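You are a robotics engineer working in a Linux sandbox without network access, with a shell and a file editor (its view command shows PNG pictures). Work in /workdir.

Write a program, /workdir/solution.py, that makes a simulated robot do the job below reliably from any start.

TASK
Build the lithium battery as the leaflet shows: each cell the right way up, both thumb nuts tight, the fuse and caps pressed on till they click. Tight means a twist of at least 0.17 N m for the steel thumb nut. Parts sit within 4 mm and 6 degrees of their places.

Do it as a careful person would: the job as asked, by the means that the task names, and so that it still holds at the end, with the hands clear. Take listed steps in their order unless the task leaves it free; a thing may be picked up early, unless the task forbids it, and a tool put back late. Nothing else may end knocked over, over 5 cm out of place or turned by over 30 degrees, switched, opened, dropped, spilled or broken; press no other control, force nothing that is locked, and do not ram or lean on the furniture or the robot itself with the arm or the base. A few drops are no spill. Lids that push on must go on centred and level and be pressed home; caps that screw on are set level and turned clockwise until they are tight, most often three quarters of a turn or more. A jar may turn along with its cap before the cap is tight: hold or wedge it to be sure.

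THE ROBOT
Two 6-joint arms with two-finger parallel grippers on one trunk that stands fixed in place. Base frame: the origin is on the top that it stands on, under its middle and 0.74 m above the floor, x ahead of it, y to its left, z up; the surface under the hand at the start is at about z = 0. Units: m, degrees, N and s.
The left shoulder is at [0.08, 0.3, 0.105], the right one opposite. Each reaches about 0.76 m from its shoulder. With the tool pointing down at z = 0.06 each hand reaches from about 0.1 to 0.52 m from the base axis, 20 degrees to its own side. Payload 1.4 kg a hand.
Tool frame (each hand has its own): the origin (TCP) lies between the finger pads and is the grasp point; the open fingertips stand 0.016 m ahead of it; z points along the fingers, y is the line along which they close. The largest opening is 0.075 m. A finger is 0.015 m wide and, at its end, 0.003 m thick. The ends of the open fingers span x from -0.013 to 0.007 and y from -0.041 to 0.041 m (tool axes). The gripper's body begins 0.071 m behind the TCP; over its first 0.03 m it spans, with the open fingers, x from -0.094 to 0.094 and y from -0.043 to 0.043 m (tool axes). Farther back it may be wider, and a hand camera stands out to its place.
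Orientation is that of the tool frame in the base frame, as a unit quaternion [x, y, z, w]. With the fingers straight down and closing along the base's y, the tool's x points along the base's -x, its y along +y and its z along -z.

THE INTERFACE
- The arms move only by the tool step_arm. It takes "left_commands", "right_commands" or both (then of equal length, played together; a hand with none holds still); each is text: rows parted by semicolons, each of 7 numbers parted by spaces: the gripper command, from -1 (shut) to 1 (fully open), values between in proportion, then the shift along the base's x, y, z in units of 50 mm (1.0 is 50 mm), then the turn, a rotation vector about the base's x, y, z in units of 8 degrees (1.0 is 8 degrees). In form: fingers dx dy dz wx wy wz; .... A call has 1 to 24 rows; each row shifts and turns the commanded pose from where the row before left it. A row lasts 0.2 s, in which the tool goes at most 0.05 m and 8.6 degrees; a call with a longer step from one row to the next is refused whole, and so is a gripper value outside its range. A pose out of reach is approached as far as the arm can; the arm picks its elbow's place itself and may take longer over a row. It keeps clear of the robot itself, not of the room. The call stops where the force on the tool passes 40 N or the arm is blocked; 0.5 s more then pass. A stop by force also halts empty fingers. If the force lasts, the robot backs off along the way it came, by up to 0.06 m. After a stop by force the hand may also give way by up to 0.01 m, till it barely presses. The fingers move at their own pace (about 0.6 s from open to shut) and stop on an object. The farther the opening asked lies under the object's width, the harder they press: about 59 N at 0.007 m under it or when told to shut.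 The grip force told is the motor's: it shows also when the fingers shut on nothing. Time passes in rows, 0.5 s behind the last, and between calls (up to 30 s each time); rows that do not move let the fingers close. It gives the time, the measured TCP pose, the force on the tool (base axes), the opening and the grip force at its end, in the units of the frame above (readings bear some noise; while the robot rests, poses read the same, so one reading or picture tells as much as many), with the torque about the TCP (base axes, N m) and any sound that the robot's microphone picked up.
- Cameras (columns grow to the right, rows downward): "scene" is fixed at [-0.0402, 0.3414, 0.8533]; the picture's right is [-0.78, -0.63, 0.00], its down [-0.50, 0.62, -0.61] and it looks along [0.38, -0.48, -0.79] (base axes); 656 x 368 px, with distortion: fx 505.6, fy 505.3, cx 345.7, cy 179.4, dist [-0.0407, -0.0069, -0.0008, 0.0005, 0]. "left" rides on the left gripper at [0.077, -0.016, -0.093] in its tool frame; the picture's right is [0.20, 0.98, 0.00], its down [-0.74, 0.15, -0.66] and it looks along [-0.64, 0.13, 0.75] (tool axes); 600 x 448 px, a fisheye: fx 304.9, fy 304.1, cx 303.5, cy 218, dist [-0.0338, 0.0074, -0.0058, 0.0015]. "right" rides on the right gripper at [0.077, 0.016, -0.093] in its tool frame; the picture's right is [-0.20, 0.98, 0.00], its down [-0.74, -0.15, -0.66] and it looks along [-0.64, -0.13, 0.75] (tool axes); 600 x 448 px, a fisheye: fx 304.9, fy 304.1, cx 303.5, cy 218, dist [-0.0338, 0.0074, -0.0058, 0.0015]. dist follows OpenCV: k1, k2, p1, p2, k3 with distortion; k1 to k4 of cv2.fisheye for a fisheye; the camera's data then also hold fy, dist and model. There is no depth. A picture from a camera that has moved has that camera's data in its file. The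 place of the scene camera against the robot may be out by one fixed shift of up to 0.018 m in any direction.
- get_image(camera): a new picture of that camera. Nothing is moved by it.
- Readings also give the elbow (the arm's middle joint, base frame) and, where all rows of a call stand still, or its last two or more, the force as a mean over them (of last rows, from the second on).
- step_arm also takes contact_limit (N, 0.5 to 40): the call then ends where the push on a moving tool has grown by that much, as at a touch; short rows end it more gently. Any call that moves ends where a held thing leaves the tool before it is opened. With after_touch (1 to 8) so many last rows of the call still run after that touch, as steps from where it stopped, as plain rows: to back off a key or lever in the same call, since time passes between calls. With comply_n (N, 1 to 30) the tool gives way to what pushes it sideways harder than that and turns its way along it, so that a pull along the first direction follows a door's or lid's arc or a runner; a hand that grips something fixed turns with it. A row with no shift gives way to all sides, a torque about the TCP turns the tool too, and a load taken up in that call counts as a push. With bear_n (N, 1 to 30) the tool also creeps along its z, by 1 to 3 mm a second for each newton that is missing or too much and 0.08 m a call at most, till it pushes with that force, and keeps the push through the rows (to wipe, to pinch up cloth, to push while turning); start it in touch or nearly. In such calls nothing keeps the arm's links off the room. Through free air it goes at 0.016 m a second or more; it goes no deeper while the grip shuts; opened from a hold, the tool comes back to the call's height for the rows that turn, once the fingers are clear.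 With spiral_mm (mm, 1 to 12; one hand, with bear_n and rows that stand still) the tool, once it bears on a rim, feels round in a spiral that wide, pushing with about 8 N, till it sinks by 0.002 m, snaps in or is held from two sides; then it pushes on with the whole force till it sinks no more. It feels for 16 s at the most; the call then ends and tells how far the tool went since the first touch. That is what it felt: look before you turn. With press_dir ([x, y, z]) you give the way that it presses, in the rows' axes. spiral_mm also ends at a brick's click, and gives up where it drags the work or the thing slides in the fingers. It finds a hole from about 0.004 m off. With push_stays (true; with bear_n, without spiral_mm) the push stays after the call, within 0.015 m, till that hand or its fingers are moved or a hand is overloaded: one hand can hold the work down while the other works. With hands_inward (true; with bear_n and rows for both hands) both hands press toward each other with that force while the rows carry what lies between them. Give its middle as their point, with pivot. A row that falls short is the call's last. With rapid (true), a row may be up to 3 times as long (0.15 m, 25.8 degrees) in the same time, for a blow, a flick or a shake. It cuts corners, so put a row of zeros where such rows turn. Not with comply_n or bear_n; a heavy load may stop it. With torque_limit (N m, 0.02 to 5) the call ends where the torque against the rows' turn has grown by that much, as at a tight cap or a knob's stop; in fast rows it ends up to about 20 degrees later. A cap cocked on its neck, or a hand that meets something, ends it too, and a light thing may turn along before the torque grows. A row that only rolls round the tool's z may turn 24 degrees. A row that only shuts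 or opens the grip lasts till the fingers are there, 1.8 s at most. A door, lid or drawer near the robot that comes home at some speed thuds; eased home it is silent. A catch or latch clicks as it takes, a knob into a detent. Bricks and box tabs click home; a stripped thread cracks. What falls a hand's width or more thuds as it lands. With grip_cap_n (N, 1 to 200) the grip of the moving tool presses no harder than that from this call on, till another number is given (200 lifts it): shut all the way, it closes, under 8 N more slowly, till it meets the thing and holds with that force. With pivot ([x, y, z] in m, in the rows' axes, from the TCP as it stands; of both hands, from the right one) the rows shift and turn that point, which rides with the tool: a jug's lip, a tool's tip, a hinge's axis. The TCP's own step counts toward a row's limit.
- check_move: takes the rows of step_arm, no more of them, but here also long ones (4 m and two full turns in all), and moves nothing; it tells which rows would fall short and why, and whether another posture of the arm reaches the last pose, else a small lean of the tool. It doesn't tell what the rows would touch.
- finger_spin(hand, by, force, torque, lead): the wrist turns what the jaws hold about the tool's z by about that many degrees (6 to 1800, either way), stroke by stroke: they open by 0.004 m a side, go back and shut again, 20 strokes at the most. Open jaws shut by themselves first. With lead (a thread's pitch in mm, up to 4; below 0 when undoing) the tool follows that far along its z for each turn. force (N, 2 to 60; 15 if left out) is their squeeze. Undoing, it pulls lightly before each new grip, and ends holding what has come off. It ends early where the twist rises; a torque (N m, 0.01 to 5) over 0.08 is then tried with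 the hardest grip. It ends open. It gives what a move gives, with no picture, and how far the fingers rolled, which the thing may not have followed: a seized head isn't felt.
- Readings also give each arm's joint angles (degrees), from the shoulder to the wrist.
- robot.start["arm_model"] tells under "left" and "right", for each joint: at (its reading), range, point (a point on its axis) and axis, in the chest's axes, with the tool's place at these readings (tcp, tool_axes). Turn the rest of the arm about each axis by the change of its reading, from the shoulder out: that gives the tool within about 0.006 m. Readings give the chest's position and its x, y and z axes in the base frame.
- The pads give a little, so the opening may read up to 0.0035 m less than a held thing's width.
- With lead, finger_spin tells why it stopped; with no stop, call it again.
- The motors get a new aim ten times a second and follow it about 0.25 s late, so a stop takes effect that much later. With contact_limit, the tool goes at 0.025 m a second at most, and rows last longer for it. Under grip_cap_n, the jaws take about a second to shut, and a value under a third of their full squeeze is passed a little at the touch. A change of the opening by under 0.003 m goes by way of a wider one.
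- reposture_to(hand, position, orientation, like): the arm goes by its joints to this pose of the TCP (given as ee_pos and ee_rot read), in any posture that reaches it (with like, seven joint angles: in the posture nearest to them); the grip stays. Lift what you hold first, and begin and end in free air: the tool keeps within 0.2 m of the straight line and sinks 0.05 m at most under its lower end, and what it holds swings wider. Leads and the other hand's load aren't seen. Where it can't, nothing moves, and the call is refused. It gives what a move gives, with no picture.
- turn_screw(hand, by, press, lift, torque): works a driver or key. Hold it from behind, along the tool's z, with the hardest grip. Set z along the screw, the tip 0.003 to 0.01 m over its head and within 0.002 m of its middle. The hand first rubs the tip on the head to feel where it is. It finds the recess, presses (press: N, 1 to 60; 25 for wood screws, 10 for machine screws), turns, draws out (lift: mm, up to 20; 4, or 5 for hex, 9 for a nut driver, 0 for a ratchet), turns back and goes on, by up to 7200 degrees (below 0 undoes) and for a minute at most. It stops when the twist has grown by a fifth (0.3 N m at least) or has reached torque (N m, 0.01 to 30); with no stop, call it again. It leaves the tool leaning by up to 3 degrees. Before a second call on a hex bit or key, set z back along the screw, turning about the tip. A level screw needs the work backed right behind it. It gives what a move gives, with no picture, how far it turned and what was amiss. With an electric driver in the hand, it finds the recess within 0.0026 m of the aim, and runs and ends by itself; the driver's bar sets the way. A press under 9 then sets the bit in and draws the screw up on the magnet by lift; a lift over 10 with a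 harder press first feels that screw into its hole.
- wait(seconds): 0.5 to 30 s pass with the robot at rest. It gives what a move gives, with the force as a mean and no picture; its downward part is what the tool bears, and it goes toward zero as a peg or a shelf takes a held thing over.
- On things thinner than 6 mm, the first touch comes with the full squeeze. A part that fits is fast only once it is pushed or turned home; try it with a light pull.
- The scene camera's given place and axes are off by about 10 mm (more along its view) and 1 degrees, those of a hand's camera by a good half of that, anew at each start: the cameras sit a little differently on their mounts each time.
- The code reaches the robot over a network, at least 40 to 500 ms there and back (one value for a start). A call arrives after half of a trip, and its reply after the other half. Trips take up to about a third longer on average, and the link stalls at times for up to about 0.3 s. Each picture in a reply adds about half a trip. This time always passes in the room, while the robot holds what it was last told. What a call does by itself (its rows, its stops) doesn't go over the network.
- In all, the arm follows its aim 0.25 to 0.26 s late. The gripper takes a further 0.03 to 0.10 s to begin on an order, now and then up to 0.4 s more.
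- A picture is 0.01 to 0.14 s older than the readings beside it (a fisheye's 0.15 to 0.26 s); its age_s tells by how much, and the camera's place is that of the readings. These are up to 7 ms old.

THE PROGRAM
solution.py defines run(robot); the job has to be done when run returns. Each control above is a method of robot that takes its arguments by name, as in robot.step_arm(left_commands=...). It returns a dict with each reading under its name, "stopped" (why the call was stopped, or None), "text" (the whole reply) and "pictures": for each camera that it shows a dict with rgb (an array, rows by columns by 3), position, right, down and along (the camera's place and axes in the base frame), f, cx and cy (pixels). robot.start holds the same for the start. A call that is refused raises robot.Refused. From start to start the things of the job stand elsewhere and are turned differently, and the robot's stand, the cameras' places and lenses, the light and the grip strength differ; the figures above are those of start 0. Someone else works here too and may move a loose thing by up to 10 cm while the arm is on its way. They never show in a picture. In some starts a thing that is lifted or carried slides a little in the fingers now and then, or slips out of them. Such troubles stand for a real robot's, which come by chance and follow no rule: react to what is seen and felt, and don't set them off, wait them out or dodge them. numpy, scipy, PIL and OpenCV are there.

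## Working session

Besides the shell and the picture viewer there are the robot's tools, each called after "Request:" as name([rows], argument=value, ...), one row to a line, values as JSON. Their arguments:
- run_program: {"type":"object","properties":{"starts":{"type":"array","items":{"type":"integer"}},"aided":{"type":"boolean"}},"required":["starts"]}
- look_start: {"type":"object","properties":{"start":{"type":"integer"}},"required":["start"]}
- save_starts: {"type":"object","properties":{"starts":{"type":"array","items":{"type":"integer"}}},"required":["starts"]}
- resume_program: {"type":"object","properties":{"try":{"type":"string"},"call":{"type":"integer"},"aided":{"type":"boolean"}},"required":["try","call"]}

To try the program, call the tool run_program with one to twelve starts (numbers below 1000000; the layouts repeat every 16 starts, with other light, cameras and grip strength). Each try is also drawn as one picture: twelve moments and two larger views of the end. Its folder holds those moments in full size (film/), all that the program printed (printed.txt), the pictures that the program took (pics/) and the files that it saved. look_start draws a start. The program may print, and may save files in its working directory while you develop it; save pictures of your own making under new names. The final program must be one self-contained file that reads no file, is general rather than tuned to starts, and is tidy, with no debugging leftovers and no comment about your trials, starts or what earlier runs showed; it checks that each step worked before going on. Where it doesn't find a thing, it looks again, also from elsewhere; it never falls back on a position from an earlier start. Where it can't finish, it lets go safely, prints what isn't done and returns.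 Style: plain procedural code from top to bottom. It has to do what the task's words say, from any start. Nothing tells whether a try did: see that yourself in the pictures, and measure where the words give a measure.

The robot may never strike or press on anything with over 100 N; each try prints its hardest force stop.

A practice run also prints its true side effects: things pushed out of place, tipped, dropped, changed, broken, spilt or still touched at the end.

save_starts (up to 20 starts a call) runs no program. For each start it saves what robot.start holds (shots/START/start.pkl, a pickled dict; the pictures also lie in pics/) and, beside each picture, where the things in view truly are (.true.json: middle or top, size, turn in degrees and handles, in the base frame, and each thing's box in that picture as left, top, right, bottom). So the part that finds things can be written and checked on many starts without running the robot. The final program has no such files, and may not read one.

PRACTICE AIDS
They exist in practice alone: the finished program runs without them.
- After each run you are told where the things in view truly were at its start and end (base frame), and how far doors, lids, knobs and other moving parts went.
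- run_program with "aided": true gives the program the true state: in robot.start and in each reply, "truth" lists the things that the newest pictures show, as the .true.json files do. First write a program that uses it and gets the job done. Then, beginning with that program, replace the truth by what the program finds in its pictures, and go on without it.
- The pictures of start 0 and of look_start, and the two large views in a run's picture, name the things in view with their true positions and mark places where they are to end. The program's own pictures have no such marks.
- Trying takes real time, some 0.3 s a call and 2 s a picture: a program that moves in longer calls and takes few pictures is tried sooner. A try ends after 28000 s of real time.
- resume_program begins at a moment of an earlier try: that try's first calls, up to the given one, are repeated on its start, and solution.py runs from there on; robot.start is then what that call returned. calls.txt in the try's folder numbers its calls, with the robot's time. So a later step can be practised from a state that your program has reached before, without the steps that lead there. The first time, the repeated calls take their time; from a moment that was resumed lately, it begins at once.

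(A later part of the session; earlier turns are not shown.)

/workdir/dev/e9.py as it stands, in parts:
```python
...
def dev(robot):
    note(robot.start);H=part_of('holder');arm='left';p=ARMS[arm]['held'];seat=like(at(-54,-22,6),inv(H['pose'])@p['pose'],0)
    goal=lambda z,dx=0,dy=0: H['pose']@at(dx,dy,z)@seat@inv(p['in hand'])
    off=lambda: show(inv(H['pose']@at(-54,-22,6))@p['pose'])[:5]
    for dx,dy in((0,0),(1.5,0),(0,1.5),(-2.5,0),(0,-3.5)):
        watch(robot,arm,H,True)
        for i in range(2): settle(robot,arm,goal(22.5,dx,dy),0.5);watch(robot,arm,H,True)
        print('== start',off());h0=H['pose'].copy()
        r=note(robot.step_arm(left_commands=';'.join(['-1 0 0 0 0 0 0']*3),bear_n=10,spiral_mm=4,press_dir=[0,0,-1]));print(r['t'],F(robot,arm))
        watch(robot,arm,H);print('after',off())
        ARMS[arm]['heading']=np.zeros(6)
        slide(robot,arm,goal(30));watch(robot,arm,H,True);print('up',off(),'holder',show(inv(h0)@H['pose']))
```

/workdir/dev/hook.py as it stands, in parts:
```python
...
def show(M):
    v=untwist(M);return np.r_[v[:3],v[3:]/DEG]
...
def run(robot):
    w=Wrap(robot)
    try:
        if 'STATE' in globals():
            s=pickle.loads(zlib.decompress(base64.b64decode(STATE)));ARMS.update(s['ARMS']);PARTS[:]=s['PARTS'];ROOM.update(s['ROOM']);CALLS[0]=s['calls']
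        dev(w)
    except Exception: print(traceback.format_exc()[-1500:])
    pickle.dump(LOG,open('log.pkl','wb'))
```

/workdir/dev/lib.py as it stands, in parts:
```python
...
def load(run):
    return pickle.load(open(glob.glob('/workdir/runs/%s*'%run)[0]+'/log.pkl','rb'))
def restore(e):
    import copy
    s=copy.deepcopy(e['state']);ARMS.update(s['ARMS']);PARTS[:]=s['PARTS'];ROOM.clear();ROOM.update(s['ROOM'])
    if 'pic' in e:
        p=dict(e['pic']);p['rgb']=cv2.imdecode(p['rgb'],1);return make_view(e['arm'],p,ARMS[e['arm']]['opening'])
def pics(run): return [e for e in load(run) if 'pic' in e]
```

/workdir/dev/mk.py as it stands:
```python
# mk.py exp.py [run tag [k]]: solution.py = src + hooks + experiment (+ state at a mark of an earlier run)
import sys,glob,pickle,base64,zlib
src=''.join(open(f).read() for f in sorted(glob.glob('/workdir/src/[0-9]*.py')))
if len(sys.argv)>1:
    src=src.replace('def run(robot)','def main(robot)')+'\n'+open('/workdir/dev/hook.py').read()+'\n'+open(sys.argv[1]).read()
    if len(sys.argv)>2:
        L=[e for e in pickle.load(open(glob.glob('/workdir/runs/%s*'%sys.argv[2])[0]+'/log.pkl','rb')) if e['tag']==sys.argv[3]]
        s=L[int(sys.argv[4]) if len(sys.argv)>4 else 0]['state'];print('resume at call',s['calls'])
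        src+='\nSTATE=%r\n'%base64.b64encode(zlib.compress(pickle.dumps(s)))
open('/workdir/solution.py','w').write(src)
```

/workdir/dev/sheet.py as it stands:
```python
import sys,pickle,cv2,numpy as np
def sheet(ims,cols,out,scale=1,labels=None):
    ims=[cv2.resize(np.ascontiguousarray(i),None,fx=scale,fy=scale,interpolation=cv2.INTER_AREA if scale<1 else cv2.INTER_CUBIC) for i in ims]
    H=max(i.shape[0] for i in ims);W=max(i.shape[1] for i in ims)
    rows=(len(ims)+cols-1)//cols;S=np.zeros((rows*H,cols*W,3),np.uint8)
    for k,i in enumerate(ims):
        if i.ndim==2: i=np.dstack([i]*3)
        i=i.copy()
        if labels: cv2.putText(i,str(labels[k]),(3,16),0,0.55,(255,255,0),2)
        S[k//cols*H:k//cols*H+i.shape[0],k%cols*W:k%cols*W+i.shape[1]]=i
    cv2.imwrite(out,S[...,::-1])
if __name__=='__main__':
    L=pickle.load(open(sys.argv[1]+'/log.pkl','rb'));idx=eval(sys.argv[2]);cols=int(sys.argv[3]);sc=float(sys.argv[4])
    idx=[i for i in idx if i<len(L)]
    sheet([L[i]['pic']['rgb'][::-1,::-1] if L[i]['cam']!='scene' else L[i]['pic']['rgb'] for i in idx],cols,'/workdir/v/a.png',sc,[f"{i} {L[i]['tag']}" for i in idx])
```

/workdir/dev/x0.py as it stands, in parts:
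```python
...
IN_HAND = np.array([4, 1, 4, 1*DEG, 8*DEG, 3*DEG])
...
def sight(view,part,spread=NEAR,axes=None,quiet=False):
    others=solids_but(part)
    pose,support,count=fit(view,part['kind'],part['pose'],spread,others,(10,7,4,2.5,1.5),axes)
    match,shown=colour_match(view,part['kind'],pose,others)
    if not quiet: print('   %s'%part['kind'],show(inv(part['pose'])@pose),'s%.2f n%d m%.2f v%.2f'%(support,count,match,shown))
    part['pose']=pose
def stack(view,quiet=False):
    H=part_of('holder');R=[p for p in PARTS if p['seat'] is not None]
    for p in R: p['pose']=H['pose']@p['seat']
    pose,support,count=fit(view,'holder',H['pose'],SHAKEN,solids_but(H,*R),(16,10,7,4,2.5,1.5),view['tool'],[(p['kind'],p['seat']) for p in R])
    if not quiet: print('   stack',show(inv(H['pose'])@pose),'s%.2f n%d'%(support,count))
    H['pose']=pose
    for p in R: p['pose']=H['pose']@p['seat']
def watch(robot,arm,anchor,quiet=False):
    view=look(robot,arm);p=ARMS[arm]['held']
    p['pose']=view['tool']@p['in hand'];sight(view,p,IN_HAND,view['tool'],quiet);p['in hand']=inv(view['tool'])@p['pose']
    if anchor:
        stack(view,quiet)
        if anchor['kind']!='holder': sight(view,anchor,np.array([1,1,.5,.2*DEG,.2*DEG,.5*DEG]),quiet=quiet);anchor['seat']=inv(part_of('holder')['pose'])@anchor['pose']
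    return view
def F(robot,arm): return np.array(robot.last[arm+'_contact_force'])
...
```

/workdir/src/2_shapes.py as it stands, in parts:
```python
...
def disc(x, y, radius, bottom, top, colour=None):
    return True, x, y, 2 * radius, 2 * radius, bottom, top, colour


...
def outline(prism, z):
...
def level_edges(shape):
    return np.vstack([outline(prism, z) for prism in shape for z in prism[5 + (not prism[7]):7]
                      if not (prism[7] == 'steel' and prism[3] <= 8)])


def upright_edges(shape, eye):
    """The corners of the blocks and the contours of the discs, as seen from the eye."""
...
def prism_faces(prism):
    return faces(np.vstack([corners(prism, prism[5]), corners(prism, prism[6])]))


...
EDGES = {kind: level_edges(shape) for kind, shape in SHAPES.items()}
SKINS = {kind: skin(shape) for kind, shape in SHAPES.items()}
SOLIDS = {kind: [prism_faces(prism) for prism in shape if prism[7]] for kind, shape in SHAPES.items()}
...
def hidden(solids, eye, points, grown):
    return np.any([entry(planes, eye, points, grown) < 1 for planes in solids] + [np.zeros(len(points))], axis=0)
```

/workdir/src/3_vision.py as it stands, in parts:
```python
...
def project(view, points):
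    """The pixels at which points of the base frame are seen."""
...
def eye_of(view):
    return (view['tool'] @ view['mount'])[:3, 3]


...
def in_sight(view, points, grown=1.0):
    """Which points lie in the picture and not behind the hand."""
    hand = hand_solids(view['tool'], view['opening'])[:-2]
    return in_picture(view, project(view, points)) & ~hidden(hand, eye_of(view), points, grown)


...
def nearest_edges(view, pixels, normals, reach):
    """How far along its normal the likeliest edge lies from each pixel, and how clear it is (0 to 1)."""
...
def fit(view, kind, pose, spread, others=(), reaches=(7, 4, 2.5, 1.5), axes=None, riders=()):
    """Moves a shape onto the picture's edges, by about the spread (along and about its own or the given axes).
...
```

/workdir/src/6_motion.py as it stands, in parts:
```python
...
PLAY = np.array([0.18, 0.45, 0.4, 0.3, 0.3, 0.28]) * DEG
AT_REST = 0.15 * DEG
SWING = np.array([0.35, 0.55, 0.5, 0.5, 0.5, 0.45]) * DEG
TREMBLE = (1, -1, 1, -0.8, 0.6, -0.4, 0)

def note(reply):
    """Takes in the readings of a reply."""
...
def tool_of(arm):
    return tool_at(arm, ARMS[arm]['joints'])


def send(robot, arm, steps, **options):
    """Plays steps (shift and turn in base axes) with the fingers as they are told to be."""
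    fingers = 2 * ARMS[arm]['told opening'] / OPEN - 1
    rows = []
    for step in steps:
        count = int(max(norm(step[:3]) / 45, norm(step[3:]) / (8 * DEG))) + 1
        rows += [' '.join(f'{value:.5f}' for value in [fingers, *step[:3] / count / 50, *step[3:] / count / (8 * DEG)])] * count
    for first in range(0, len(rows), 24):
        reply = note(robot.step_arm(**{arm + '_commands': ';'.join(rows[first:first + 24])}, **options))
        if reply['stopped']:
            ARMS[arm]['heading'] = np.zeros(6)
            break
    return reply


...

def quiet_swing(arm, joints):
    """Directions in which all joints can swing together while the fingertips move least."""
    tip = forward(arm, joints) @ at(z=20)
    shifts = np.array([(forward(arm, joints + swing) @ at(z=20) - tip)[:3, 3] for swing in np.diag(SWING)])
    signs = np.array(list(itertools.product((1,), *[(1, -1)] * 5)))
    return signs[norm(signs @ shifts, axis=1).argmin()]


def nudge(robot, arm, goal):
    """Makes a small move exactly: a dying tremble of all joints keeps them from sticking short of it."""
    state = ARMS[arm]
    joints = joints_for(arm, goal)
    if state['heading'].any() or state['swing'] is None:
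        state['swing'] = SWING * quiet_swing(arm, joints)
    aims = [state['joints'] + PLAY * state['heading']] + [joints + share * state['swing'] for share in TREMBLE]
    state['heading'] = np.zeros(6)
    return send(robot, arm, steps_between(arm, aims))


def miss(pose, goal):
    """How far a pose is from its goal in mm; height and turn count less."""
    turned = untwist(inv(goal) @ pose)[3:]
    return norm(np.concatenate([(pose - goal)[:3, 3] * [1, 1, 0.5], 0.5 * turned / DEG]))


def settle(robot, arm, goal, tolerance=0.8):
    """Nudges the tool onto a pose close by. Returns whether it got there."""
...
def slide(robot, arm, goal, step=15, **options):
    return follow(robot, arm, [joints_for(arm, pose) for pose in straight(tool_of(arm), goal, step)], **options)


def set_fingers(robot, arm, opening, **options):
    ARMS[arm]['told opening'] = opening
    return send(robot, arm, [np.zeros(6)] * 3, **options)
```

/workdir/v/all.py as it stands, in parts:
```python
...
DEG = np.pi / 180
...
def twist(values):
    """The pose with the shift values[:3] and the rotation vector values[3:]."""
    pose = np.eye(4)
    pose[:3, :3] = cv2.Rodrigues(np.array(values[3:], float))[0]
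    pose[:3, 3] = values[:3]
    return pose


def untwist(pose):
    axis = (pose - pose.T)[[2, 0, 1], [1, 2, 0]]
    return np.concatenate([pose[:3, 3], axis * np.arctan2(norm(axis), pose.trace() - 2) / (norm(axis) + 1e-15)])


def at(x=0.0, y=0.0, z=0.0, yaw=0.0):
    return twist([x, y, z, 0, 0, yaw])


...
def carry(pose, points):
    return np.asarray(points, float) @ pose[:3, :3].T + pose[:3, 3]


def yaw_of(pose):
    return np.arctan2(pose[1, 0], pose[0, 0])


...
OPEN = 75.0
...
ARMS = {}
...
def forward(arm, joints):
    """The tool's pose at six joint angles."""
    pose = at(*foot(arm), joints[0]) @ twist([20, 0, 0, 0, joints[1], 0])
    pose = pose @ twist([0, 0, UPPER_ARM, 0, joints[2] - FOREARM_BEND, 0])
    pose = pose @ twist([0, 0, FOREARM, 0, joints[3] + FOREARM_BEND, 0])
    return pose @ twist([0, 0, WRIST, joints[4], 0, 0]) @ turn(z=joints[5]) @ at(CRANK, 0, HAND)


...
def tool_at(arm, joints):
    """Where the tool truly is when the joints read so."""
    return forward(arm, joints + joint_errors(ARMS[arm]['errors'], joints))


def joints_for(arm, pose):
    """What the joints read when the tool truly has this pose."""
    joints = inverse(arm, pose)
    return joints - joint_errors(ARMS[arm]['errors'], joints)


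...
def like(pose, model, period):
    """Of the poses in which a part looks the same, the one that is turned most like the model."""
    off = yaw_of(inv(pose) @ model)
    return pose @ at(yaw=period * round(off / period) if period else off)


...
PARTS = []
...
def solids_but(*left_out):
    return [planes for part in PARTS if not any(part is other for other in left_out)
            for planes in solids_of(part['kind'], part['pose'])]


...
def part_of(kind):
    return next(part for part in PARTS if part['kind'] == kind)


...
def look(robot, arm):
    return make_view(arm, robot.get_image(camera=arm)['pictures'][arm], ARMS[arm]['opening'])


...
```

Request:
resume_program(try="014_start0", call=160)

```text
start 0: the program ran to its end; ended at 555 s after 78 calls; force stops 0; side effects: bat cell4 is still touched; picture: runs/015_start0/film.png
truly, at the start (base frame, m): 
truly, at the end (base frame, m): black cell holder middle [0.36, -0.093, 0.057], turned -89.0 degrees; lithium cell middle [0.338, -0.111, 0.041], turned -134.0 degrees; lithium cell middle [0.361, 0.154, 0.035], turned -87.0 degrees; lithium cell middle [0.383, -0.147, 0.041], turned -152.0 degrees; lithium cell middle [0.393, 0.098, 0.035], turned -93.0 degrees; lithium cell middle [0.338, -0.043, 0.061], turned 58.0 degrees; lithium cell middle [0.438, 0.042, 0.035], turned -104.0 degrees; lithium cell middle [0.306, 0.182, 0.035], turned -58.0 degrees; lithium cell middle [0.382, -0.074, 0.041], turned 32.0 degrees; orange cell frame middle [0.253, -0.359, 0.005], turned -54.0 degrees; wide copper link middle [0.467, -0.133, 0.009], turned -99.0 degrees; red terminal link middle [0.466, 0.199, 0.019], turned -16.0 degrees; black terminal link middle [0.502, 0.006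, 0.019], turned -4.0 degrees; grey battery cover middle [0.439, -0.329, 0.016], turned -85.0 degrees; steel thumb nut middle [0.167, -0.096, 0.009], turned -101.0 degrees; steel thumb nut middle [0.22, -0.17, 0.009], turned 108.0 degrees
== start [-1.8 -0.7 19.4 -0.5  0. ]
  TEXT@172 the left tool went since the first touch: [-0.0002, -0.0001, 0.0002]
382.1 [-1.5  0.5  7. ]
   plus cell [-2.1 -0.4  0.9 -0.2  1.2 -0. ] s0.66 n86 m0.67 v0.63
   stack [ 0.3  1.  -0.7 -0.1  0.   0.1] s0.58 n671
after [-0.4  2.1  0.1  2.2  0.8]
up [-0.1  1.   7.1 -1.8  0.4] holder [-0.5  0.8 -0.3 -0.2  0.1  0. ]
== start [ 1.8 -1.4 22.   0.3  0.3]
  TEXT@188 the left tool went since the first touch: [0.0001, -0.0001, 0.0]
424.5 [ 0.  -0.6  8.7]
   plus cell [ 0.1  0.1  0.   0.  -0.1  0. ] s0.69 n125 m0.59 v0.83
   stack [ 1.6 -0.8 -1.  -0.1 -0.  -0.1] s0.60 n668
after [ 6.4  3.  18.9  5.6 -0.2]
up [ 6.4  2.7 18.9  0.4  0.2] holder [-2.4 -0.2 -1.5 -0.2  0.5  0.1]
== start [-0.3  1.  21.8 -0.4  0.2]
  TEXT@204 the left tool went since the first touch: [0.0005, 0.0, 0.0001]
468.3 [-1.5 -0.5  7.9]
   plus cell [-1.9 -0.2  0.7  0.1  1.1 -0.1] s0.65 n86 m0.65 v0.60
   stack [ 0.4  2.3 -1.5  0.1  0.   0.2] s0.59 n665
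after [-0.3  1.8 -0.   1.1  0.3]
up [-0.5  1.4  1.7 -1.2  1. ] holder [-0.1  1.9 -0.3  0.   0.1  0. ]
== start [-1.8 -0.7 22.7  0.   0.4]
  TEXT@221 the left tool went since the first touch: [0.0001, 0.0002, 0.0003]
514.4 [-1.8  1.9  6.4]
   plus cell [-2.1 -0.5  0.9 -0.2  1.1 -0. ] s0.69 n86 m0.66 v0.63
   stack [ 0.4  1.4 -0.8 -0.   0.1  0.2] s0.55 n679
after [-0.8  2.4  0.2  2.7  1. ]
up [-1.1  1.   4.4 -1.5  1.1] holder [-1.1  1.1 -0.2  0.1  0.2  0.1]
== start [ 0.9 -4.2 22.  -0.3 -0.1]
  TEXT@235 the left tool went since the first touch: [0.0002, 0.0001, -0.0004]
552.5 [0.7 0.7 8.4]
   plus cell [ 0.   0.1  0.   0.1 -0.1 -0. ] s0.72 n125 m0.61 v0.83
   stack [ 1.5 -1.7 -1.1 -0.3 -0.  -0.1] s0.64 n691
after [ 3.8  0.3 18.7  4.9  0.1]
up [ 4.3  0.6 18.8  0.3  0.9] holder [-1.4 -1.1 -1.3 -0.6  0.3 -0. ]
```

```bash
cd /workdir; python3 - <<'E'
p='src/6_motion.py';s=open(p).read()
a=s.index('def send(');b=s.index('def quiet_swing')
s=s[:a]+'''def send(robot, arm, aims, touching=False, **options):
    """Commands the joints through a list of aims, with the fingers as they are told to be.

    In free air the last command is reckoned from the readings; in touch it is remembered.
    """
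    state = ARMS[arm]
    poses = [forward(arm, joints) for joints in [state['aim'], *aims]]
    rows = []
    for before, after in zip(poses, poses[1:]):
        step = np.concatenate([(after - before)[:3, 3] / 50, untwist(after @ inv(before))[3:] / (8 * DEG)])
        count = int(max(norm(step[:3]) / 0.9, norm(step[3:]))) + 1
        rows += [' '.join(f'{value:.5f}' for value in [2 * state['told opening'] / OPEN - 1, *step / count])] * count
    for first in range(0, len(rows), 24):
        reply = note(robot.step_arm(**{arm + '_commands': ';'.join(rows[first:first + 24])}, **options))
        if reply['stopped']:
            state['heading'], touching = np.zeros(6), False
            break
    state['aim'] = aims[-1] if touching else state['joints'] + PLAY * state['heading']
    return reply


def follow(robot, arm, path, **options):
    """Moves through a list of joint readings in one go."""
    state = ARMS[arm]
    last, aims = state['joints'], []
    for joints in path:
        moves = np.abs(joints - last) > AT_REST
        state['heading'] = np.where(moves, np.sign(joints - last), state['heading'])
        last = np.where(moves, joints, last)
        aims.append(joints + PLAY * state['heading'])
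    return send(robot, arm, aims, **options)


'''+s[b:]
a=s.index('def nudge(');b=s.index('def miss(')
s=s[:a]+'''def nudge(robot, arm, goal, push=0, **options):
    """Makes a small move exactly: a dying tremble of all joints keeps them from sticking short of it."""
    state = ARMS[arm]
    joints = joints_for(arm, goal)
    if state['heading'].any() or state['swing'] is None:
        state['swing'] = SWING * quiet_swing(arm, joints)
    state['heading'] = np.zeros(6)
    return send(robot, arm, [joints + push + share * state['swing'] for share in TREMBLE], **options)


def push_for(arm, point, force, torque=(0, 0, 0)):
    """How far beyond their places the soft joints are commanded to bear on a point with this force and torque."""
    joints = ARMS[arm]['joints']
    tool = tool_at(arm, joints)
    moves = [tool_at(arm, joints + 1e-4 * unit) @ inv(tool) for unit in np.eye(6)]
    return np.array([(carry(move, point) - point) @ force + untwist(move)[3:] @ torque for move in moves]) / 1e-4 / STIFFNESS


def rub(robot, arm, goal, point, force, radius):
    """Rubs the held part round its goal under a light push, so that it drops into an opening close by."""
    push = push_for(arm, point, [0, 0, -force])
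    phases = np.arange(23)
    sizes = radius * np.sin(np.pi * (phases + 1) / 24)
    path = np.array([joints_for(arm, at(*point) @ at(size * np.cos(phase), size * np.sin(phase), 0, size * np.sin(1.7 * phase) / 150)
                                @ at(*-point) @ goal) for phase, size in zip(phases, sizes)])
    aims = path + push + PLAY * np.sign(np.diff(path, axis=0, prepend=path[:1]))
    ARMS[arm]['heading'] = np.zeros(6)
    return send(robot, arm, [*aims, joints_for(arm, goal) + push], touching=True)


'''+s[b:]
s=s.replace("""    return send(robot, arm, [np.zeros(6)] * 3, **options)""","""    return send(robot, arm, [ARMS[arm]['aim']] * 3, touching=True, **options)""")
s=s.replace("TREMBLE = (1","STIFFNESS = np.array([80, 80, 80, 10, 10, 10]) * 1000.0\nTREMBLE = (1")
open(p,'w').write(s)
p='src/8_survey.py';s=open(p).read()
s=s.replace("""    note(robot.start)
""","""    note(robot.start)
    for state in ARMS.values():
        state['aim'] = state['joints']
""")
open(p,'w').write(s)
p='dev/hook.py';s=open(p).read()
s=s.replace("CALLS[0]=s['calls']\n","CALLS[0]=s['calls']\n            for a in ARMS.values(): a.setdefault('aim',a['joints']+PLAY*a['heading'])\n")
open(p,'w').write(s)
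E
cat dev/x0.py > dev/e9.py; cat >> dev/e9.py <<'E'
def dev(robot):
    note(robot.start);H=part_of('holder');arm='left';p=ARMS[arm]['held'];seat=like(at(-54,-22,6),inv(H['pose'])@p['pose'],0)
    goal=lambda z,dx=0,dy=0: H['pose']@at(dx,dy,z)@seat@inv(p['in hand'])
    off=lambda: show(inv(H['pose']@at(-54,-22,6))@p['pose'])[:5]
    for dx,dy in((0,0),(1.5,0),(0,1.5),(-1.5,0),(0,-1.5),(2,2),(-2.5,0),(0,-3)):
        for i in range(2): settle(robot,arm,goal(22.5,dx,dy),0.5);watch(robot,arm,H,True)
        o=off()
        rub(robot,arm,goal(19.5,dx,dy),p['pose'][:3,3].copy(),2,1.8);watch(robot,arm,H,True);print((dx,dy),o,'after',off(),F(robot,arm))
        slide(robot,arm,goal(26));watch(robot,arm,H,True)
    settle(robot,arm,goal(22.5),0.5);watch(robot,arm,H,True);rub(robot,arm,goal(19.5),p['pose'][:3,3].copy(),2,1.8)
    nudge(robot,arm,goal(10),touching=True);nudge(robot,arm,goal(0),touching=True);watch(robot,arm,H,True);print('in',off())
    pt=p['pose'][:3,3].copy();g=goal(0);D=[]
    for f,t in(((0,0,-3),0),((0,0,-10),0),((2,0,-10),0),((-2,0,-10),0),((0,2,-10),100),((0,-2,-10),-100),((0,0,-18),0),((0,0,-2),0)):
        nudge(robot,arm,g,push_for(arm,pt,f,(0,0,t)),touching=True);r=send(robot,arm,[ARMS[arm]['aim']]*5,touching=True)
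        W=np.array(r[arm+'_mean force']);T=np.array(r[arm+'_wrist_torque'])*1000
        tau=-push_for(arm,tool_of(arm)[:3,3],W,T)*STIFFNESS/1000;dq=(ARMS[arm]['aim']-ARMS[arm]['joints'])
        watch(robot,arm,H,True)
        print(f,W,'tau',np.round(tau,2).tolist(),'dq',np.round(dq/DEG,2).tolist(),off(),'z',show(inv(g)@tool_of(arm))[2].round(1))
E
python3 dev/mk.py dev/e9.py 014_start0 "hover plus cell" 0
```

```text
resume at call 160
```

Request:
resume_program(try="014_start0", call=160)

```text
start 0: the program ran to its end; ended at 625 s after 148 calls; force stops 0; side effects: bat cell4 is still touched; picture: runs/016_start0/film.png
truly, at the start (base frame, m): 
truly, at the end (base frame, m): black cell holder middle [0.358, -0.092, 0.057], turned -89.0 degrees; lithium cell middle [0.337, -0.11, 0.041], turned -134.0 degrees; lithium cell middle [0.361, 0.154, 0.035], turned -87.0 degrees; lithium cell middle [0.382, -0.146, 0.041], turned -152.0 degrees; lithium cell middle [0.393, 0.098, 0.035], turned -93.0 degrees; lithium cell middle [0.335, -0.037, 0.041], turned 59.0 degrees; lithium cell middle [0.438, 0.042, 0.035], turned -104.0 degrees; lithium cell middle [0.306, 0.182, 0.035], turned -58.0 degrees; lithium cell middle [0.38, -0.073, 0.041], turned 32.0 degrees; orange cell frame middle [0.253, -0.359, 0.005], turned -54.0 degrees; wide copper link middle [0.467, -0.133, 0.009], turned -99.0 degrees; red terminal link middle [0.466, 0.199, 0.019], turned -16.0 degrees; black terminal link middle [0.502, 0.006, 0.019], turned -4.0 degrees; grey battery cover middle [0.439, -0.329, 0.016], turned -85.0 degrees; steel thumb nut middle [0.167, -0.096, 0.009], turned -101.0 degrees; steel thumb nut middle [0.22, -0.17, 0.009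], turned 108.0 degrees
(0, 0) [ 0.8 -0.5 23.   0.   0. ] after [-1.1  0.7 11.8 -0.2  1.2] [-0.1 -0.1 -0.3]
(1.5, 0) [ 1.9  0.5 23.   0.2  0.1] after [ 0.7 -1.7 17.  -0.1  0. ] [-0.5 -1.  -2.5]
(0, 1.5) [-0.8  1.4 21.  -0.2  0.3] after [-1.1 -2.5 19.  -0.7 -0.1] [ 0.3  0.4 -1.1]
(-1.5, 0) [-1.3 -0.7 22.7 -0.2 -0. ] after [-1.7  1.2 13.5  0.2  0.8] [-0.7 -1.2 -0.8]
(0, -1.5) [-0.6 -1.6 21.7 -0.2  0.6] after [-0.1 -1.8 17.   0.   0.4] [ 0.1  1.1 -1.2]
(2, 2) [ 0.9  2.3 22.  -0.5  0.2] after [ 0.9  0.  19.3 -0.4 -0.1] [ 0.1 -1.3 -0.8]
(-2.5, 0) [-2.8 -1.6 24.1 -0.3  0.1] after [-1.7  1.1 13.1  0.1  0.9] [ 1.  -1.6 -0.4]
(0, -3) [ 0.5 -3.6 23.2  0.1  0.1] after [-1.  -5.5 18.9 -0.5  0.2] [ 0.8 -0.4 -0.5]
in [-1.7  1.6 -0.1  0.5  1.2]
(0, 0, -3) [ 0.3 -0.2  1.1] tau [-0.05, 0.51, 0.41, 0.12, 0.13, -0.02] dq [0.07, 1.15, -0.12, 0.62, 1.33, -0.11] [-1.8  1.7  0.1  0.4  1.1] z 0.8
(0, 0, -10) [ 0.4 -0.8  8.1] tau [0.12, 3.48, 2.38, 0.33, 0.37, -0.06] dq [0.09, 3.14, 1.25, 0.93, 2.68, -0.22] [-1.7  1.6  0.   0.4  1. ] z 1.7
(2, 0, -10) [-1.6 -0.3  7.3] tau [0.64, 2.99, 1.71, -0.12, 0.09, -0.01] dq [0.41, 3.25, 0.66, -0.6, 0.79, -0.22] [-1.6  1.8  0.1  0.6  1. ] z 1.5
(-2, 0, -10) [ 1.2 -0.1  8.1] tau [-0.39, 3.51, 2.39, 0.35, 0.62, -0.02] dq [-0.23, 3.28, 1.44, 2.65, 4.62, -0.31] [-1.7  1.6  0.1  0.4  1.1] z 1.8
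(0, 2, -10) [-0.3 -1.9  7.2] tau [0.62, 3.17, 2.31, 0.48, 0.12, -0.07] dq [0.43, 3.21, 1.7, 3.35, 1.42, -0.86] [-1.8  1.4  0.   0.4  1. ] z 1.5
(0, -2, -10) [-0.2  1.   7.5] tau [-0.26, 3.06, 1.66, -0.23, 0.5, 0.1] dq [-0.18, 3.09, 0.79, -1.67, 4.03, 0.75] [-1.6  1.1 -0.1  0.2  1. ] z 1.7
(0, 0, -18) [-1.   0.9 14. ] tau [0.07, 5.82, 3.31, -0.19, 0.62, 0.05] dq [0.1, 5.6, 2.44, 1.57, 4.4, -0.34] [-1.6  1.3 -0.1  0.5  1. ] z 3.0
(0, 0, -2) [-0.8  1.4 -1.5] tau [-0.13, -0.67, -0.78, -0.39, -0.0, 0.06] dq [-0.02, 0.75, -0.08, 0.2, 0.95, -0.31] [-1.6  1.2 -0.1  0.5  1. ] z 0.6
```

```bash
cd /workdir; export OMP_NUM_THREADS=1; cat > /tmp/a.py <<'E'
exec(open('/workdir/dev/lib.py').read())
ims=[]
for run,k,(x0,x1,y0,y1) in (('014',15,(240,360,130,260)),('013',2,(240,360,115,270)),('016',2,(240,360,115,270)),('014',16,(270,390,130,260))):
    v=restore(pics(run)[k]);im=(255*np.clip(v['light'],0,1)**(0.6/2.2)).astype(np.uint8)
    im=cv2.imdecode(pics(run)[k]['pic']['rgb'],1);im=(255*(im/255.)**0.7).astype(np.uint8)
    ims.append(im[y0-20:y1,x0:x1][::-1,::-1] if run!='014' or k!=16 else im[20:195,170:290][::-1,::-1])
sheet(ims,4,'/workdir/v/a.png',4)
E
python3 /tmp/a.py; grep -h -A12 '"lithium cell"' shots/4/pics/*scene.true.json | head -30
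```

```text
{"time_s": 0.0, "things": [{"name": "black cell holder", "centre": [0.36, -0.051, 0.057], "size": [0.196, 0.096, 0.113], "yaw": -103.0, "tilt": 0, "foot_top_z": [0.0, 0.113], "box": [253, 178, 351, 233]}, {"name": "lithium cell", "centre": [0.244, 0.105, 0.035], "size": [0.032, 0.032, 0.07], "yaw": -90.0, "tilt": 0, "foot_top_z": [0.0, 0.07], "box": [216, 255, 244, 288]}, {"name": "lithium cell", "centre": [0.341, 0.147, 0.035], "size": [0.032, 0.032, 0.07], "yaw": -92.0, "tilt": 0, "foot_top_z": [0.0, 0.07], "box": [191, 215, 219, 248]}, {"name": "lithium cell", "centre": [0.224, 0.175, 0.035], "size": [0.032, 0.032, 0.07], "yaw": -92.0, "tilt": 180, "foot_top_z": [0.0, 0.07], "box": [174, 274, 206, 308]}, {"name": "lithium cell", "centre": [0.396, 0.167, 0.035], "size": [0.032, 0.032, 0.07], "yaw": -106.0, "tilt": 180, "foot_top_z": [0.0, 0.07], "box": [182, 196, 209, 222]}, {"name": "lithium cell", "centre": [0.344, 0.237, 0.035], "size": [0.032, 0.032, 0.07], "yaw": -69.0, "tilt": 0, "foot_top_z": [0.0, 0.07], "box": [142, 224, 174, 252]}, {"name": "lithium cell", "centre": [0.408, 0.11, 0.035], "size": [0.032, 0.032, 0.07], "yaw": -93.0, "tilt": 0, "foot_top_z": [0.0, 0.07], "box": [211, 185, 235, 217]}, {"name": "lithium cell", "centre": [0.287, 0.211, 0.035], "size": [0.032, 0.032, 0.07], "yaw": -73.0, "tilt": 180, "foot_top_z": [0.0, 0.07], "box": [154, 248, 187, 281]}, {"name": "lithium cell", "centre": [0.312, 0.094, 0.035], "size": [0.032, 0.032, 0.07], "yaw": -86.0, "tilt": 180, "foot_top_z": [0.0, 0.07], "box": [221, 222, 246, 254]}, {"name": "orange cell frame", "centre": [0.234, -0.278, 0.005], "size": [0.196, 0.096, 0.009], "yaw": 23.0, "tilt": 0, "foot_top_z": [0.0, 0.009], "box": [376, 194, 469, 288]}, {"name": "wide copper link", "centre":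 [0.482, 0.141, 0.009], "size": [0.058, 0.062, 0.017], "yaw": -2.0, "tilt": 0, "foot_top_z": [0.0, 0.017], "box": [198, 176, 227, 201]}, {"name": "red terminal link", "centre": [0.521, 0.219, 0.019], "size": [0.022, 0.062, 0.038], "yaw": -121.0, "tilt": 0, "foot_top_z": [0.0, 0.038], "box": [167, 171, 190, 193]}, {"name": "black terminal link", "centre": [0.489, -0.166, 0.019], "size": [0.022, 0.062, 0.038], "yaw": 91.0, "tilt": 0, "foot_top_z": [0.0, 0.038], "box": [334, 145, 349, 170]}, {"name": "grey battery cover", "centre": [0.462, -0.307, 0.016], "size": [0.196, 0.096, 0.031], "yaw": -102.0, "tilt": 0, "foot_top_z": [0.0, 0.031], "box": [358, 138, 444, 174]}, {"name": "steel thumb nut", "centre": [0.19, -0.048, 0.009], "size": [0.023, 0.024, 0.017], "yaw": -63.0, "tilt": 0, "foot_top_z": [0.0, 0.017], "box": [313, 276, 326, 292]}, {"name": "steel thumb nut", "centre": [0.256, 0.045, 0.009], "size": [0.023, 0.024, 0.017], "yaw": -75.0, "tilt": 0, "foot_top_z": [0.0, 0.017], "box": [258, 257, 272, 271]}]}
```

View /workdir/v/a.png

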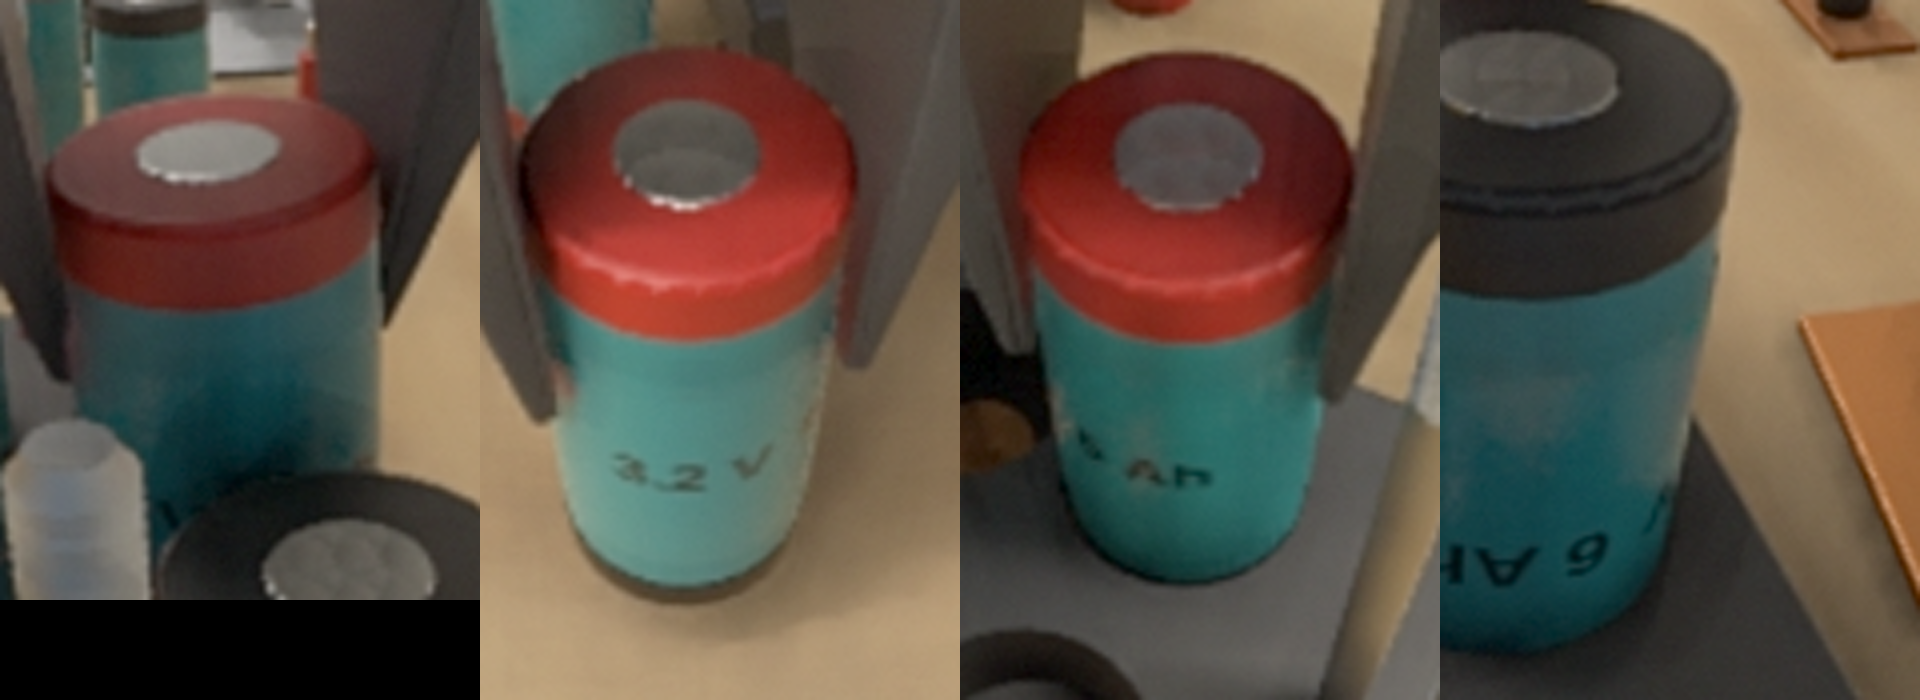

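```bash
cd /workdir; export OMP_NUM_THREADS=1; cat > dev/dims.py <<'E'
# refine dimensions: refine(kinds, build, x0, sx, obs); obs=[(view,kind,pose,spread,others)]
exec(open('/workdir/dev/lib.py').read())
def all_edges(kind,shape,eye):
    return np.vstack([level_edges(shape),upright_edges(shape,eye)])
def refine(build,x0,sx,obs,rounds=(3,2,1.5,1.2,1.2),names=None,sig=0.4):
    x=np.array(x0,float);P=[o[2].copy() for o in obs]
    for reach in rounds:
        A=np.diag(1/np.square(sx));b=-(x-x0)/np.square(sx);back=[];res=[]
        for (view,kind,p0,spread,others),pose in zip(obs,P):
            shape=build(kind,x);eye=eye_of(view);le=carry(inv(pose),eye);E=all_edges(kind,shape,le);W=carry(pose,E[:,:3])
            own=[prism_faces(p) for p in shape if p[7]] if kind!='frame' else SOLIDS[kind]
            m=~hidden(own,le,E[:,:3],-0.6)&in_sight(view,W)&~hidden(others,eye,W,0.8)
            if m.sum()<15: back.append(None);continue
            u=project(view,W[m]);t=project(view,carry(pose,E[m,:3]+0.1*E[m,3:]))-u;n=t[:,::-1]*[1,-1]/(norm(t,axis=1)[:,None]+1e-9)
            off,cl=nearest_edges(view,u,n,reach)
            Jp=np.array([((project(view,carry(pose@twist(1e-4*e),E[m,:3]))-u)*n).sum(1)/1e-4 for e in np.eye(6)]).T
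            Jd=[]
            for e in np.eye(len(x)):
                E2=all_edges(kind,build(kind,x+1e-5*e),le)
                Jd.append(((project(view,carry(pose,E2[m,:3]))-u)*n).sum(1)/1e-5 if len(E2)==len(E) else 0*off)
            Jd=np.array(Jd).T;w=cl/(1+(off/(0.4*reach))**2)**2/sig**2
            S=1/np.square(spread);Hp=Jp.T@(Jp*w[:,None])+np.diag(S);gp=Jp.T@(w*off)-S*untwist(inv(p0)@pose);C=Jp.T@(Jd*w[:,None])
            A+=Jd.T@(Jd*w[:,None])-C.T@inv(Hp)@C;b+=Jd.T@(w*off)-C.T@inv(Hp)@gp;back.append((inv(Hp),gp,C));res.append(np.abs(off[cl>.5]))
        dx=np.linalg.solve(A,b);x+=dx
        for i,k in enumerate(back):
            if k: P[i]=P[i]@twist(k[0]@(k[1]-k[2]@dx))
    print('n',len(res),'median',np.median(np.concatenate(res)).round(3),dict(zip(names or range(99),[(float(a.round(2)),float(s.round(2))) for a,s in zip(x,np.sqrt(np.diag(inv(A))))])))
    return x,P
def gather(runs,test,dist=210,standing=np.array([9,9,1,.3*DEG,.3*DEG,5*DEG]),minsup=0.45):
    obs=[]
    for run in runs:
        L=load(run)
        for i,e in enumerate(L):
            if 'pic' not in e: continue
            v=restore(e);h=ARMS[e['arm']]['held'];S=e['state'];hi=[k for k,p in enumerate(S['PARTS']) if p is S['ARMS'][e['arm']]['held']]
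            if hi: PARTS[hi[0]]['pose']=v['tool']@PARTS[hi[0]]['in hand']
            for k,p in enumerate(PARTS):
                if not test(p,k in hi) or norm(p['pose'][:3,3]-eye_of(v))>dist: continue
                o=solids_but(p);sp=np.array([5,5,5,.1,.1,.1]) if k in hi else standing
                p0=p['pose'] if k in hi or p['seat'] is not None else at(*p['pose'][:2,3],0,yaw_of(p['pose']))
                f,s,n=fit(v,p['kind'],p0,sp,o,(10,7,4,2.5,1.5))
                if s>minsup and n>0.3*len(EDGES[p['kind']]): obs.append((v,p['kind'],f if k in hi or p['seat'] is not None else at(*f[:2,3],0,yaw_of(f)),sp,o,f))
    return obs
E
python3 - <<'E'
p='/workdir/dev/dims.py';s=open(p).read()
s=s.replace("P=[o[2].copy() for o in obs]","P=[o[5].copy() for o in obs]").replace("for (view,kind,p0,spread,others),pose","for (view,kind,p0,spread,others,_),pose")
open(p,'w').write(s)
E
cat > /tmp/a.py <<'E'
exec(open('/workdir/dev/dims.py').read())
obs=gather(['013','014'],lambda p,h:'cell' in p['kind'] and p['seat'] is None,dist=230)
def build(kind,x):
    rt,zt,b1,b0,rb,zb,r,rs,zs=x
    return [disc(0,0,rt,b1,zt,'red'),disc(0,0,16,b0,b1,'teal'),disc(0,0,rb,zb,b0,'black'),disc(0,0,rs,zt,zs,'steel')]
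def all_edges(kind,shape,eye):
    a,t,b,s=shape
    return np.vstack([outline(a,a[6]),outline(t,t[6]),outline(t,t[5]),outline(b,b[5]),outline(s,s[6]),upright_edges([disc(0,0,16,2,68,'teal')],eye)])
x,P=refine(build,np.array([15.7,69.4,61,9,15.7,.7,16,7,70]),np.array([1,1,2,2,1,2,1,1,.01]),obs,names='rt zt b1 b0 rb zb r rs zs'.split())
T=np.array([show(inv(o[2])@p) for o,p in zip(obs,P) if o[3][0]==9]);print(T.mean(0),T.std(0))
E
time python3 /tmp/a.py
```

```text
n 60 median 0.24 {'rt': (15.43, 0.02), 'zt': (69.8, 0.02), 'b1': (61.7, 0.03), 'b0': (8.92, 0.08), 'rb': (16.06, 0.02), 'zb': (1.2, 0.09), 'r': (16.0, 1.0), 'rs': (6.83, 0.01), 'zs': (70.0, 0.01)}
[-0.33 -0.26  0.86 -0.05  0.15 -0.  ] [0.38 0.29 1.54 0.21 0.29 0.01]
real	0m4.458s
user	0m4.336s
sys	0m0.100s
```

```bash
cd /workdir; export OMP_NUM_THREADS=1; python3 - <<'E'
p='/workdir/src/2_shapes.py';s=open(p).read()
s=s.replace("""SKINS = {kind""","""EDGES['plus cell'] = EDGES['minus cell'] = np.vstack([outline(disc(0, 0, radius, z, z), z) for radius, z in (
    (15.8, 0.8), (16, 8.6), (16, 61.7), (15.5, 69.8), (6.85, 70))])
SKINS = {kind""")
open(p,'w').write(s)
E
cat > /tmp/a.py <<'E'
exec(open('/workdir/dev/lib.py').read());exec(open('/workdir/dev/x0.py').read())
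np.set_printoptions(precision=1)
for k,e in enumerate(pics('016')):
    if k%4!=2 and k<33 and k%4!=1: continue
    v=restore(e);S=e['state'];p=PARTS[[k for k,p in enumerate(S['PARTS']) if p is S['ARMS'][e['arm']]['held']][0]];H=part_of('holder')
    p['pose']=v['tool']@p['in hand'];sight(v,p,IN_HAND,v['tool'],True);stack(v,True);ih=inv(v['tool'])@p['pose']
    print(k,'ih',ih[:3,3],ih[:3,2]/DEG*[1,1,0],'off',(inv(H['pose']@at(-54,-22,6))@p['pose'])[:3,3],(inv(H['pose'])@p['pose'])[:2,2]/DEG)
E
time python3 /tmp/a.py
```

```text
1 ih [-1.4 -0.1 60.6] [-0.4  0.2 -0. ] off [ 1.  -0.2 23.9] [-0.6  0.4]
2 ih [ 0.4 -0.6 60.2] [-1.8  0.6 -0. ] off [-1.1  0.4 12.3] [0.8 0.1]
5 ih [-1.3 -0.1 60.6] [-0.4  0.2 -0. ] off [ 2.2  0.7 23.7] [-0.7  0. ]
6 ih [-1.3  0.  60.8] [-0.6 -0.  -0. ] off [ 0.9 -1.7 17.6] [-0.4  0.3]
9 ih [-1.4 -0.5 60.6] [-0.3  0.6 -0. ] off [-1.1  1.6 21.9] [0.1 0.4]
10 ih [-1.3 -0.  60.5] [-0.4  0.1 -0. ] off [-0.9 -2.3 19.9] [-0.3  0.9]
13 ih [-1.6 -0.4 60.6] [-0.2  0.5 -0. ] off [-1.2 -0.8 23.3] [-0.4  0.6]
14 ih [ 0.5 -0.6 60.2] [-1.8  0.6 -0. ] off [-1.7  0.9 14. ] [ 0.2 -0.1]
17 ih [-1.5 -0.5 60.5] [-0.2  0.5 -0. ] off [-0.7 -1.5 22.8] [0.1 0.4]
18 ih [-1.5 -0.1 60.6] [-0.3  0.2 -0. ] off [-0.1 -1.6 18.2] [-0.1  0.3]
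21 ih [-1.3 -0.  60.5] [-0.3  0.2 -0. ] off [ 1.   2.6 23. ] [-0.3  0.8]
22 ih [-1.5 -0.1 60.6] [-0.2  0.2 -0. ] off [ 1.1  0.  20. ] [-0.4  0.8]
25 ih [-1.5 -0.3 60.6] [-0.2  0.4 -0. ] off [-2.8 -1.6 24.9] [-0.2  0.8]
26 ih [ 0.5 -0.5 60.1] [-1.7  0.5 -0. ] off [-1.6  0.9 13.6] [ 0.4 -0.1]
29 ih [-1.5 -0.2 60.6] [-0.3  0.3 -0. ] off [ 0.4 -3.4 24.3] [-0.3  0.3]
30 ih [-1.5 -0.2 60.6] [-0.2  0.3 -0. ] off [-1.  -5.4 20.1] [0.  0.9]
33 ih [ 1.2 -0.6 59.8] [-2.1  0.6 -0. ] off [-1.7  2.1  0.8] [ 0.4 -0.9]
34 ih [ 0.8 -0.6 60. ] [-2.   0.6 -0. ] off [-1.7  1.6  0.6] [ 0.3 -0.5]
35 ih [ 0.9 -0.5 60. ] [-2.   0.5 -0. ] off [-1.6  1.7  0.6] [ 0.2 -0.5]
36 ih [ 1.  -0.5 59.9] [-2.   0.5 -0. ] off [-1.6  1.8  0.7] [ 0.1 -0.6]
37 ih [ 1.1 -0.6 59.9] [-2.1  0.6 -0. ] off [-1.7  1.7  0.6] [ 0.3 -0.5]
38 ih [ 1.  -0.5 59.9] [-2.   0.5 -0. ] off [-1.7  1.6  0.6] [ 0.2 -0.5]
39 ih [ 1.3 -0.7 59.9] [-2.2  0.6 -0. ] off [-1.7  1.7  0.7] [ 0.4 -0.7]
40 ih [ 1.  -0.5 59.9] [-2.1  0.5 -0. ] off [-1.5  1.5  0.7] [ 0.1 -0.5]
41 ih [ 1.  -0.4 60. ] [-2.1  0.4 -0. ] off [-1.6  1.4  0.6] [ 0.2 -0.6]
real	0m4.197s
user	0m4.098s
sys	0m0.095s
```

```bash
cd /workdir; cat dev/x0.py > dev/e9.py; cat >> dev/e9.py <<'E'
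def feel(robot,arm,goal,point,var,rng):
    j0=joints_for(arm,goal(22));st=ARMS[arm];sw=SWING*quiet_swing(arm,j0);aims=[]
    if var=='A':
        return nudge(robot,arm,goal(20),push_for(arm,point,[0,0,-2.5]),touching=True)
    push=push_for(arm,point,[0,0,-1]);n=20
    for i in range(n):
        f=-0.5+3.0*(i/(n-1))**1.5;r={'B':1.0,'C':0,'D':1.8}[var]*min(1,(n-1-i)/3)
        j=joints_for(arm,goal(20-min(f,0)*3,r*np.cos(0.9*i),r*np.sin(0.9*i)))+push*max(f,0)
        aims.append(j+(SWING*rng.choice([-1,1],6)*1.2 if var=='C' else sw*(-1)**i))
    st['heading']=np.zeros(6)
    return send(robot,arm,aims+[j+0.6*sw,j-0.4*sw,j],touching=True)
def dev(robot):
    note(robot.start);H=part_of('holder');arm='left';p=ARMS[arm]['held'];seat=like(at(-54,-22,6),inv(H['pose'])@p['pose'],0)
    off=lambda: (inv(H['pose']@at(-54,-22,6))@p['pose'])[:3,3]
    rng=np.random.default_rng(0);watch(robot,arm,H,True);ih=p['in hand'].copy()
    def see():
        v=look(robot,arm);p['pose']=v['tool']@ih;stack(v,True)
    for k in range(9):
        dx,dy=(0,0) if k==0 else 1.3*np.array([np.cos(k*np.pi/4),np.sin(k*np.pi/4)])
        goal=lambda z,ex=0,ey=0: H['pose']@at(dx+ex,dy+ey,z)@seat@inv(ih)
        txt='%.1f %.1f'%(dx,dy)
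        for var in 'ABCD':
            nudge(robot,arm,goal(23));see();nudge(robot,arm,goal(23))
            feel(robot,arm,goal,p['pose'][:3,3].copy(),var,rng);see();txt+=' | %s %s'%(var,off())
            slide(robot,arm,goal(25))
        print(txt)
E
python3 dev/mk.py dev/e9.py 014_start0 "hover plus cell" 0
```

```text
resume at call 160
```

Request:
resume_program(try="014_start0", call=160)

```text
start 0: the program ran to its end; ended at 749 s after 217 calls; force stops 0; side effects: bat cell4 is still touched; picture: runs/017_start0/film.png
truly, at the start (base frame, m): 
truly, at the end (base frame, m): black cell holder middle [0.358, -0.092, 0.057], turned -89.0 degrees; lithium cell middle [0.337, -0.11, 0.041], turned -134.0 degrees; lithium cell middle [0.361, 0.154, 0.035], turned -87.0 degrees; lithium cell middle [0.382, -0.146, 0.041], turned -152.0 degrees; lithium cell middle [0.393, 0.098, 0.035], turned -93.0 degrees; lithium cell middle [0.334, -0.039, 0.065], turned 60.0 degrees; lithium cell middle [0.438, 0.042, 0.035], turned -104.0 degrees; lithium cell middle [0.306, 0.182, 0.035], turned -58.0 degrees; lithium cell middle [0.38, -0.073, 0.041], turned 32.0 degrees; orange cell frame middle [0.253, -0.359, 0.005], turned -54.0 degrees; wide copper link middle [0.467, -0.133, 0.009], turned -99.0 degrees; red terminal link middle [0.466, 0.199, 0.019], turned -16.0 degrees; black terminal link middle [0.502, 0.006, 0.019], turned -4.0 degrees; grey battery cover middle [0.439, -0.329, 0.016], turned -85.0 degrees; steel thumb nut middle [0.167, -0.096, 0.009], turned -101.0 degrees; steel thumb nut middle [0.22, -0.17, 0.009], turned 108.0 degrees
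0.0 0.0 | A [-0.7 -1.  13.8] | B [ 0.1 -1.3 17.9] | C [ 0.6 -2.5 19.4] | D [-0.7 -1.  15.3]
0.9 0.9 | A [-1.1 -1.4 17.5] | B [-0.8 -1.8 18.3] | C [ 1.2 -1.4 19.7] | D [-0.6 -1.2 13.6]
0.0 1.3 | A [-1.  -1.5 17.9] | B [-1.6 -0.  18.6] | C [-0.9 -1.  14.3] | D [-1.2 -0.6 17.2]
-0.9 0.9 | A [-1.2 -0.9 17.2] | B [-1.3 -1.1 17.3] | C [-0.4 -1.2 15.5] | D [-1.7 -1.6 18.5]
-1.3 0.0 | A [-0.4 -1.8 18.3] | B [-0.7 -2.  18.6] | C [-1.2 -0.8 13.1] | D [-2.6 -3.1 20.2]
-0.9 -0.9 | A [-1.1 -4.1 20.1] | B [-0.9 -1.  14.4] | C [-0.  -1.  17.4] | D [-0.8 -1.3 17.7]
-0.0 -1.3 | A [-0.2 -3.6 20.1] | B [-0.8 -1.  15.5] | C [-2.  -4.5 20.3] | D [-0.2 -1.3 17.8]
0.9 -0.9 | A [ 1.9 -2.6 20.1] | B [ 1.6 -2.6 19.9] | C [ 2.1 -3.2 20.1] | D [-1.  -1.3 17.6]
1.3 -0.0 | A [ 1.4 -1.3 19.9] | B [ 2.  -0.2 19.9] | C [ 2.7  1.  19.7] | D [-0.5 -1.4 17.6]
```

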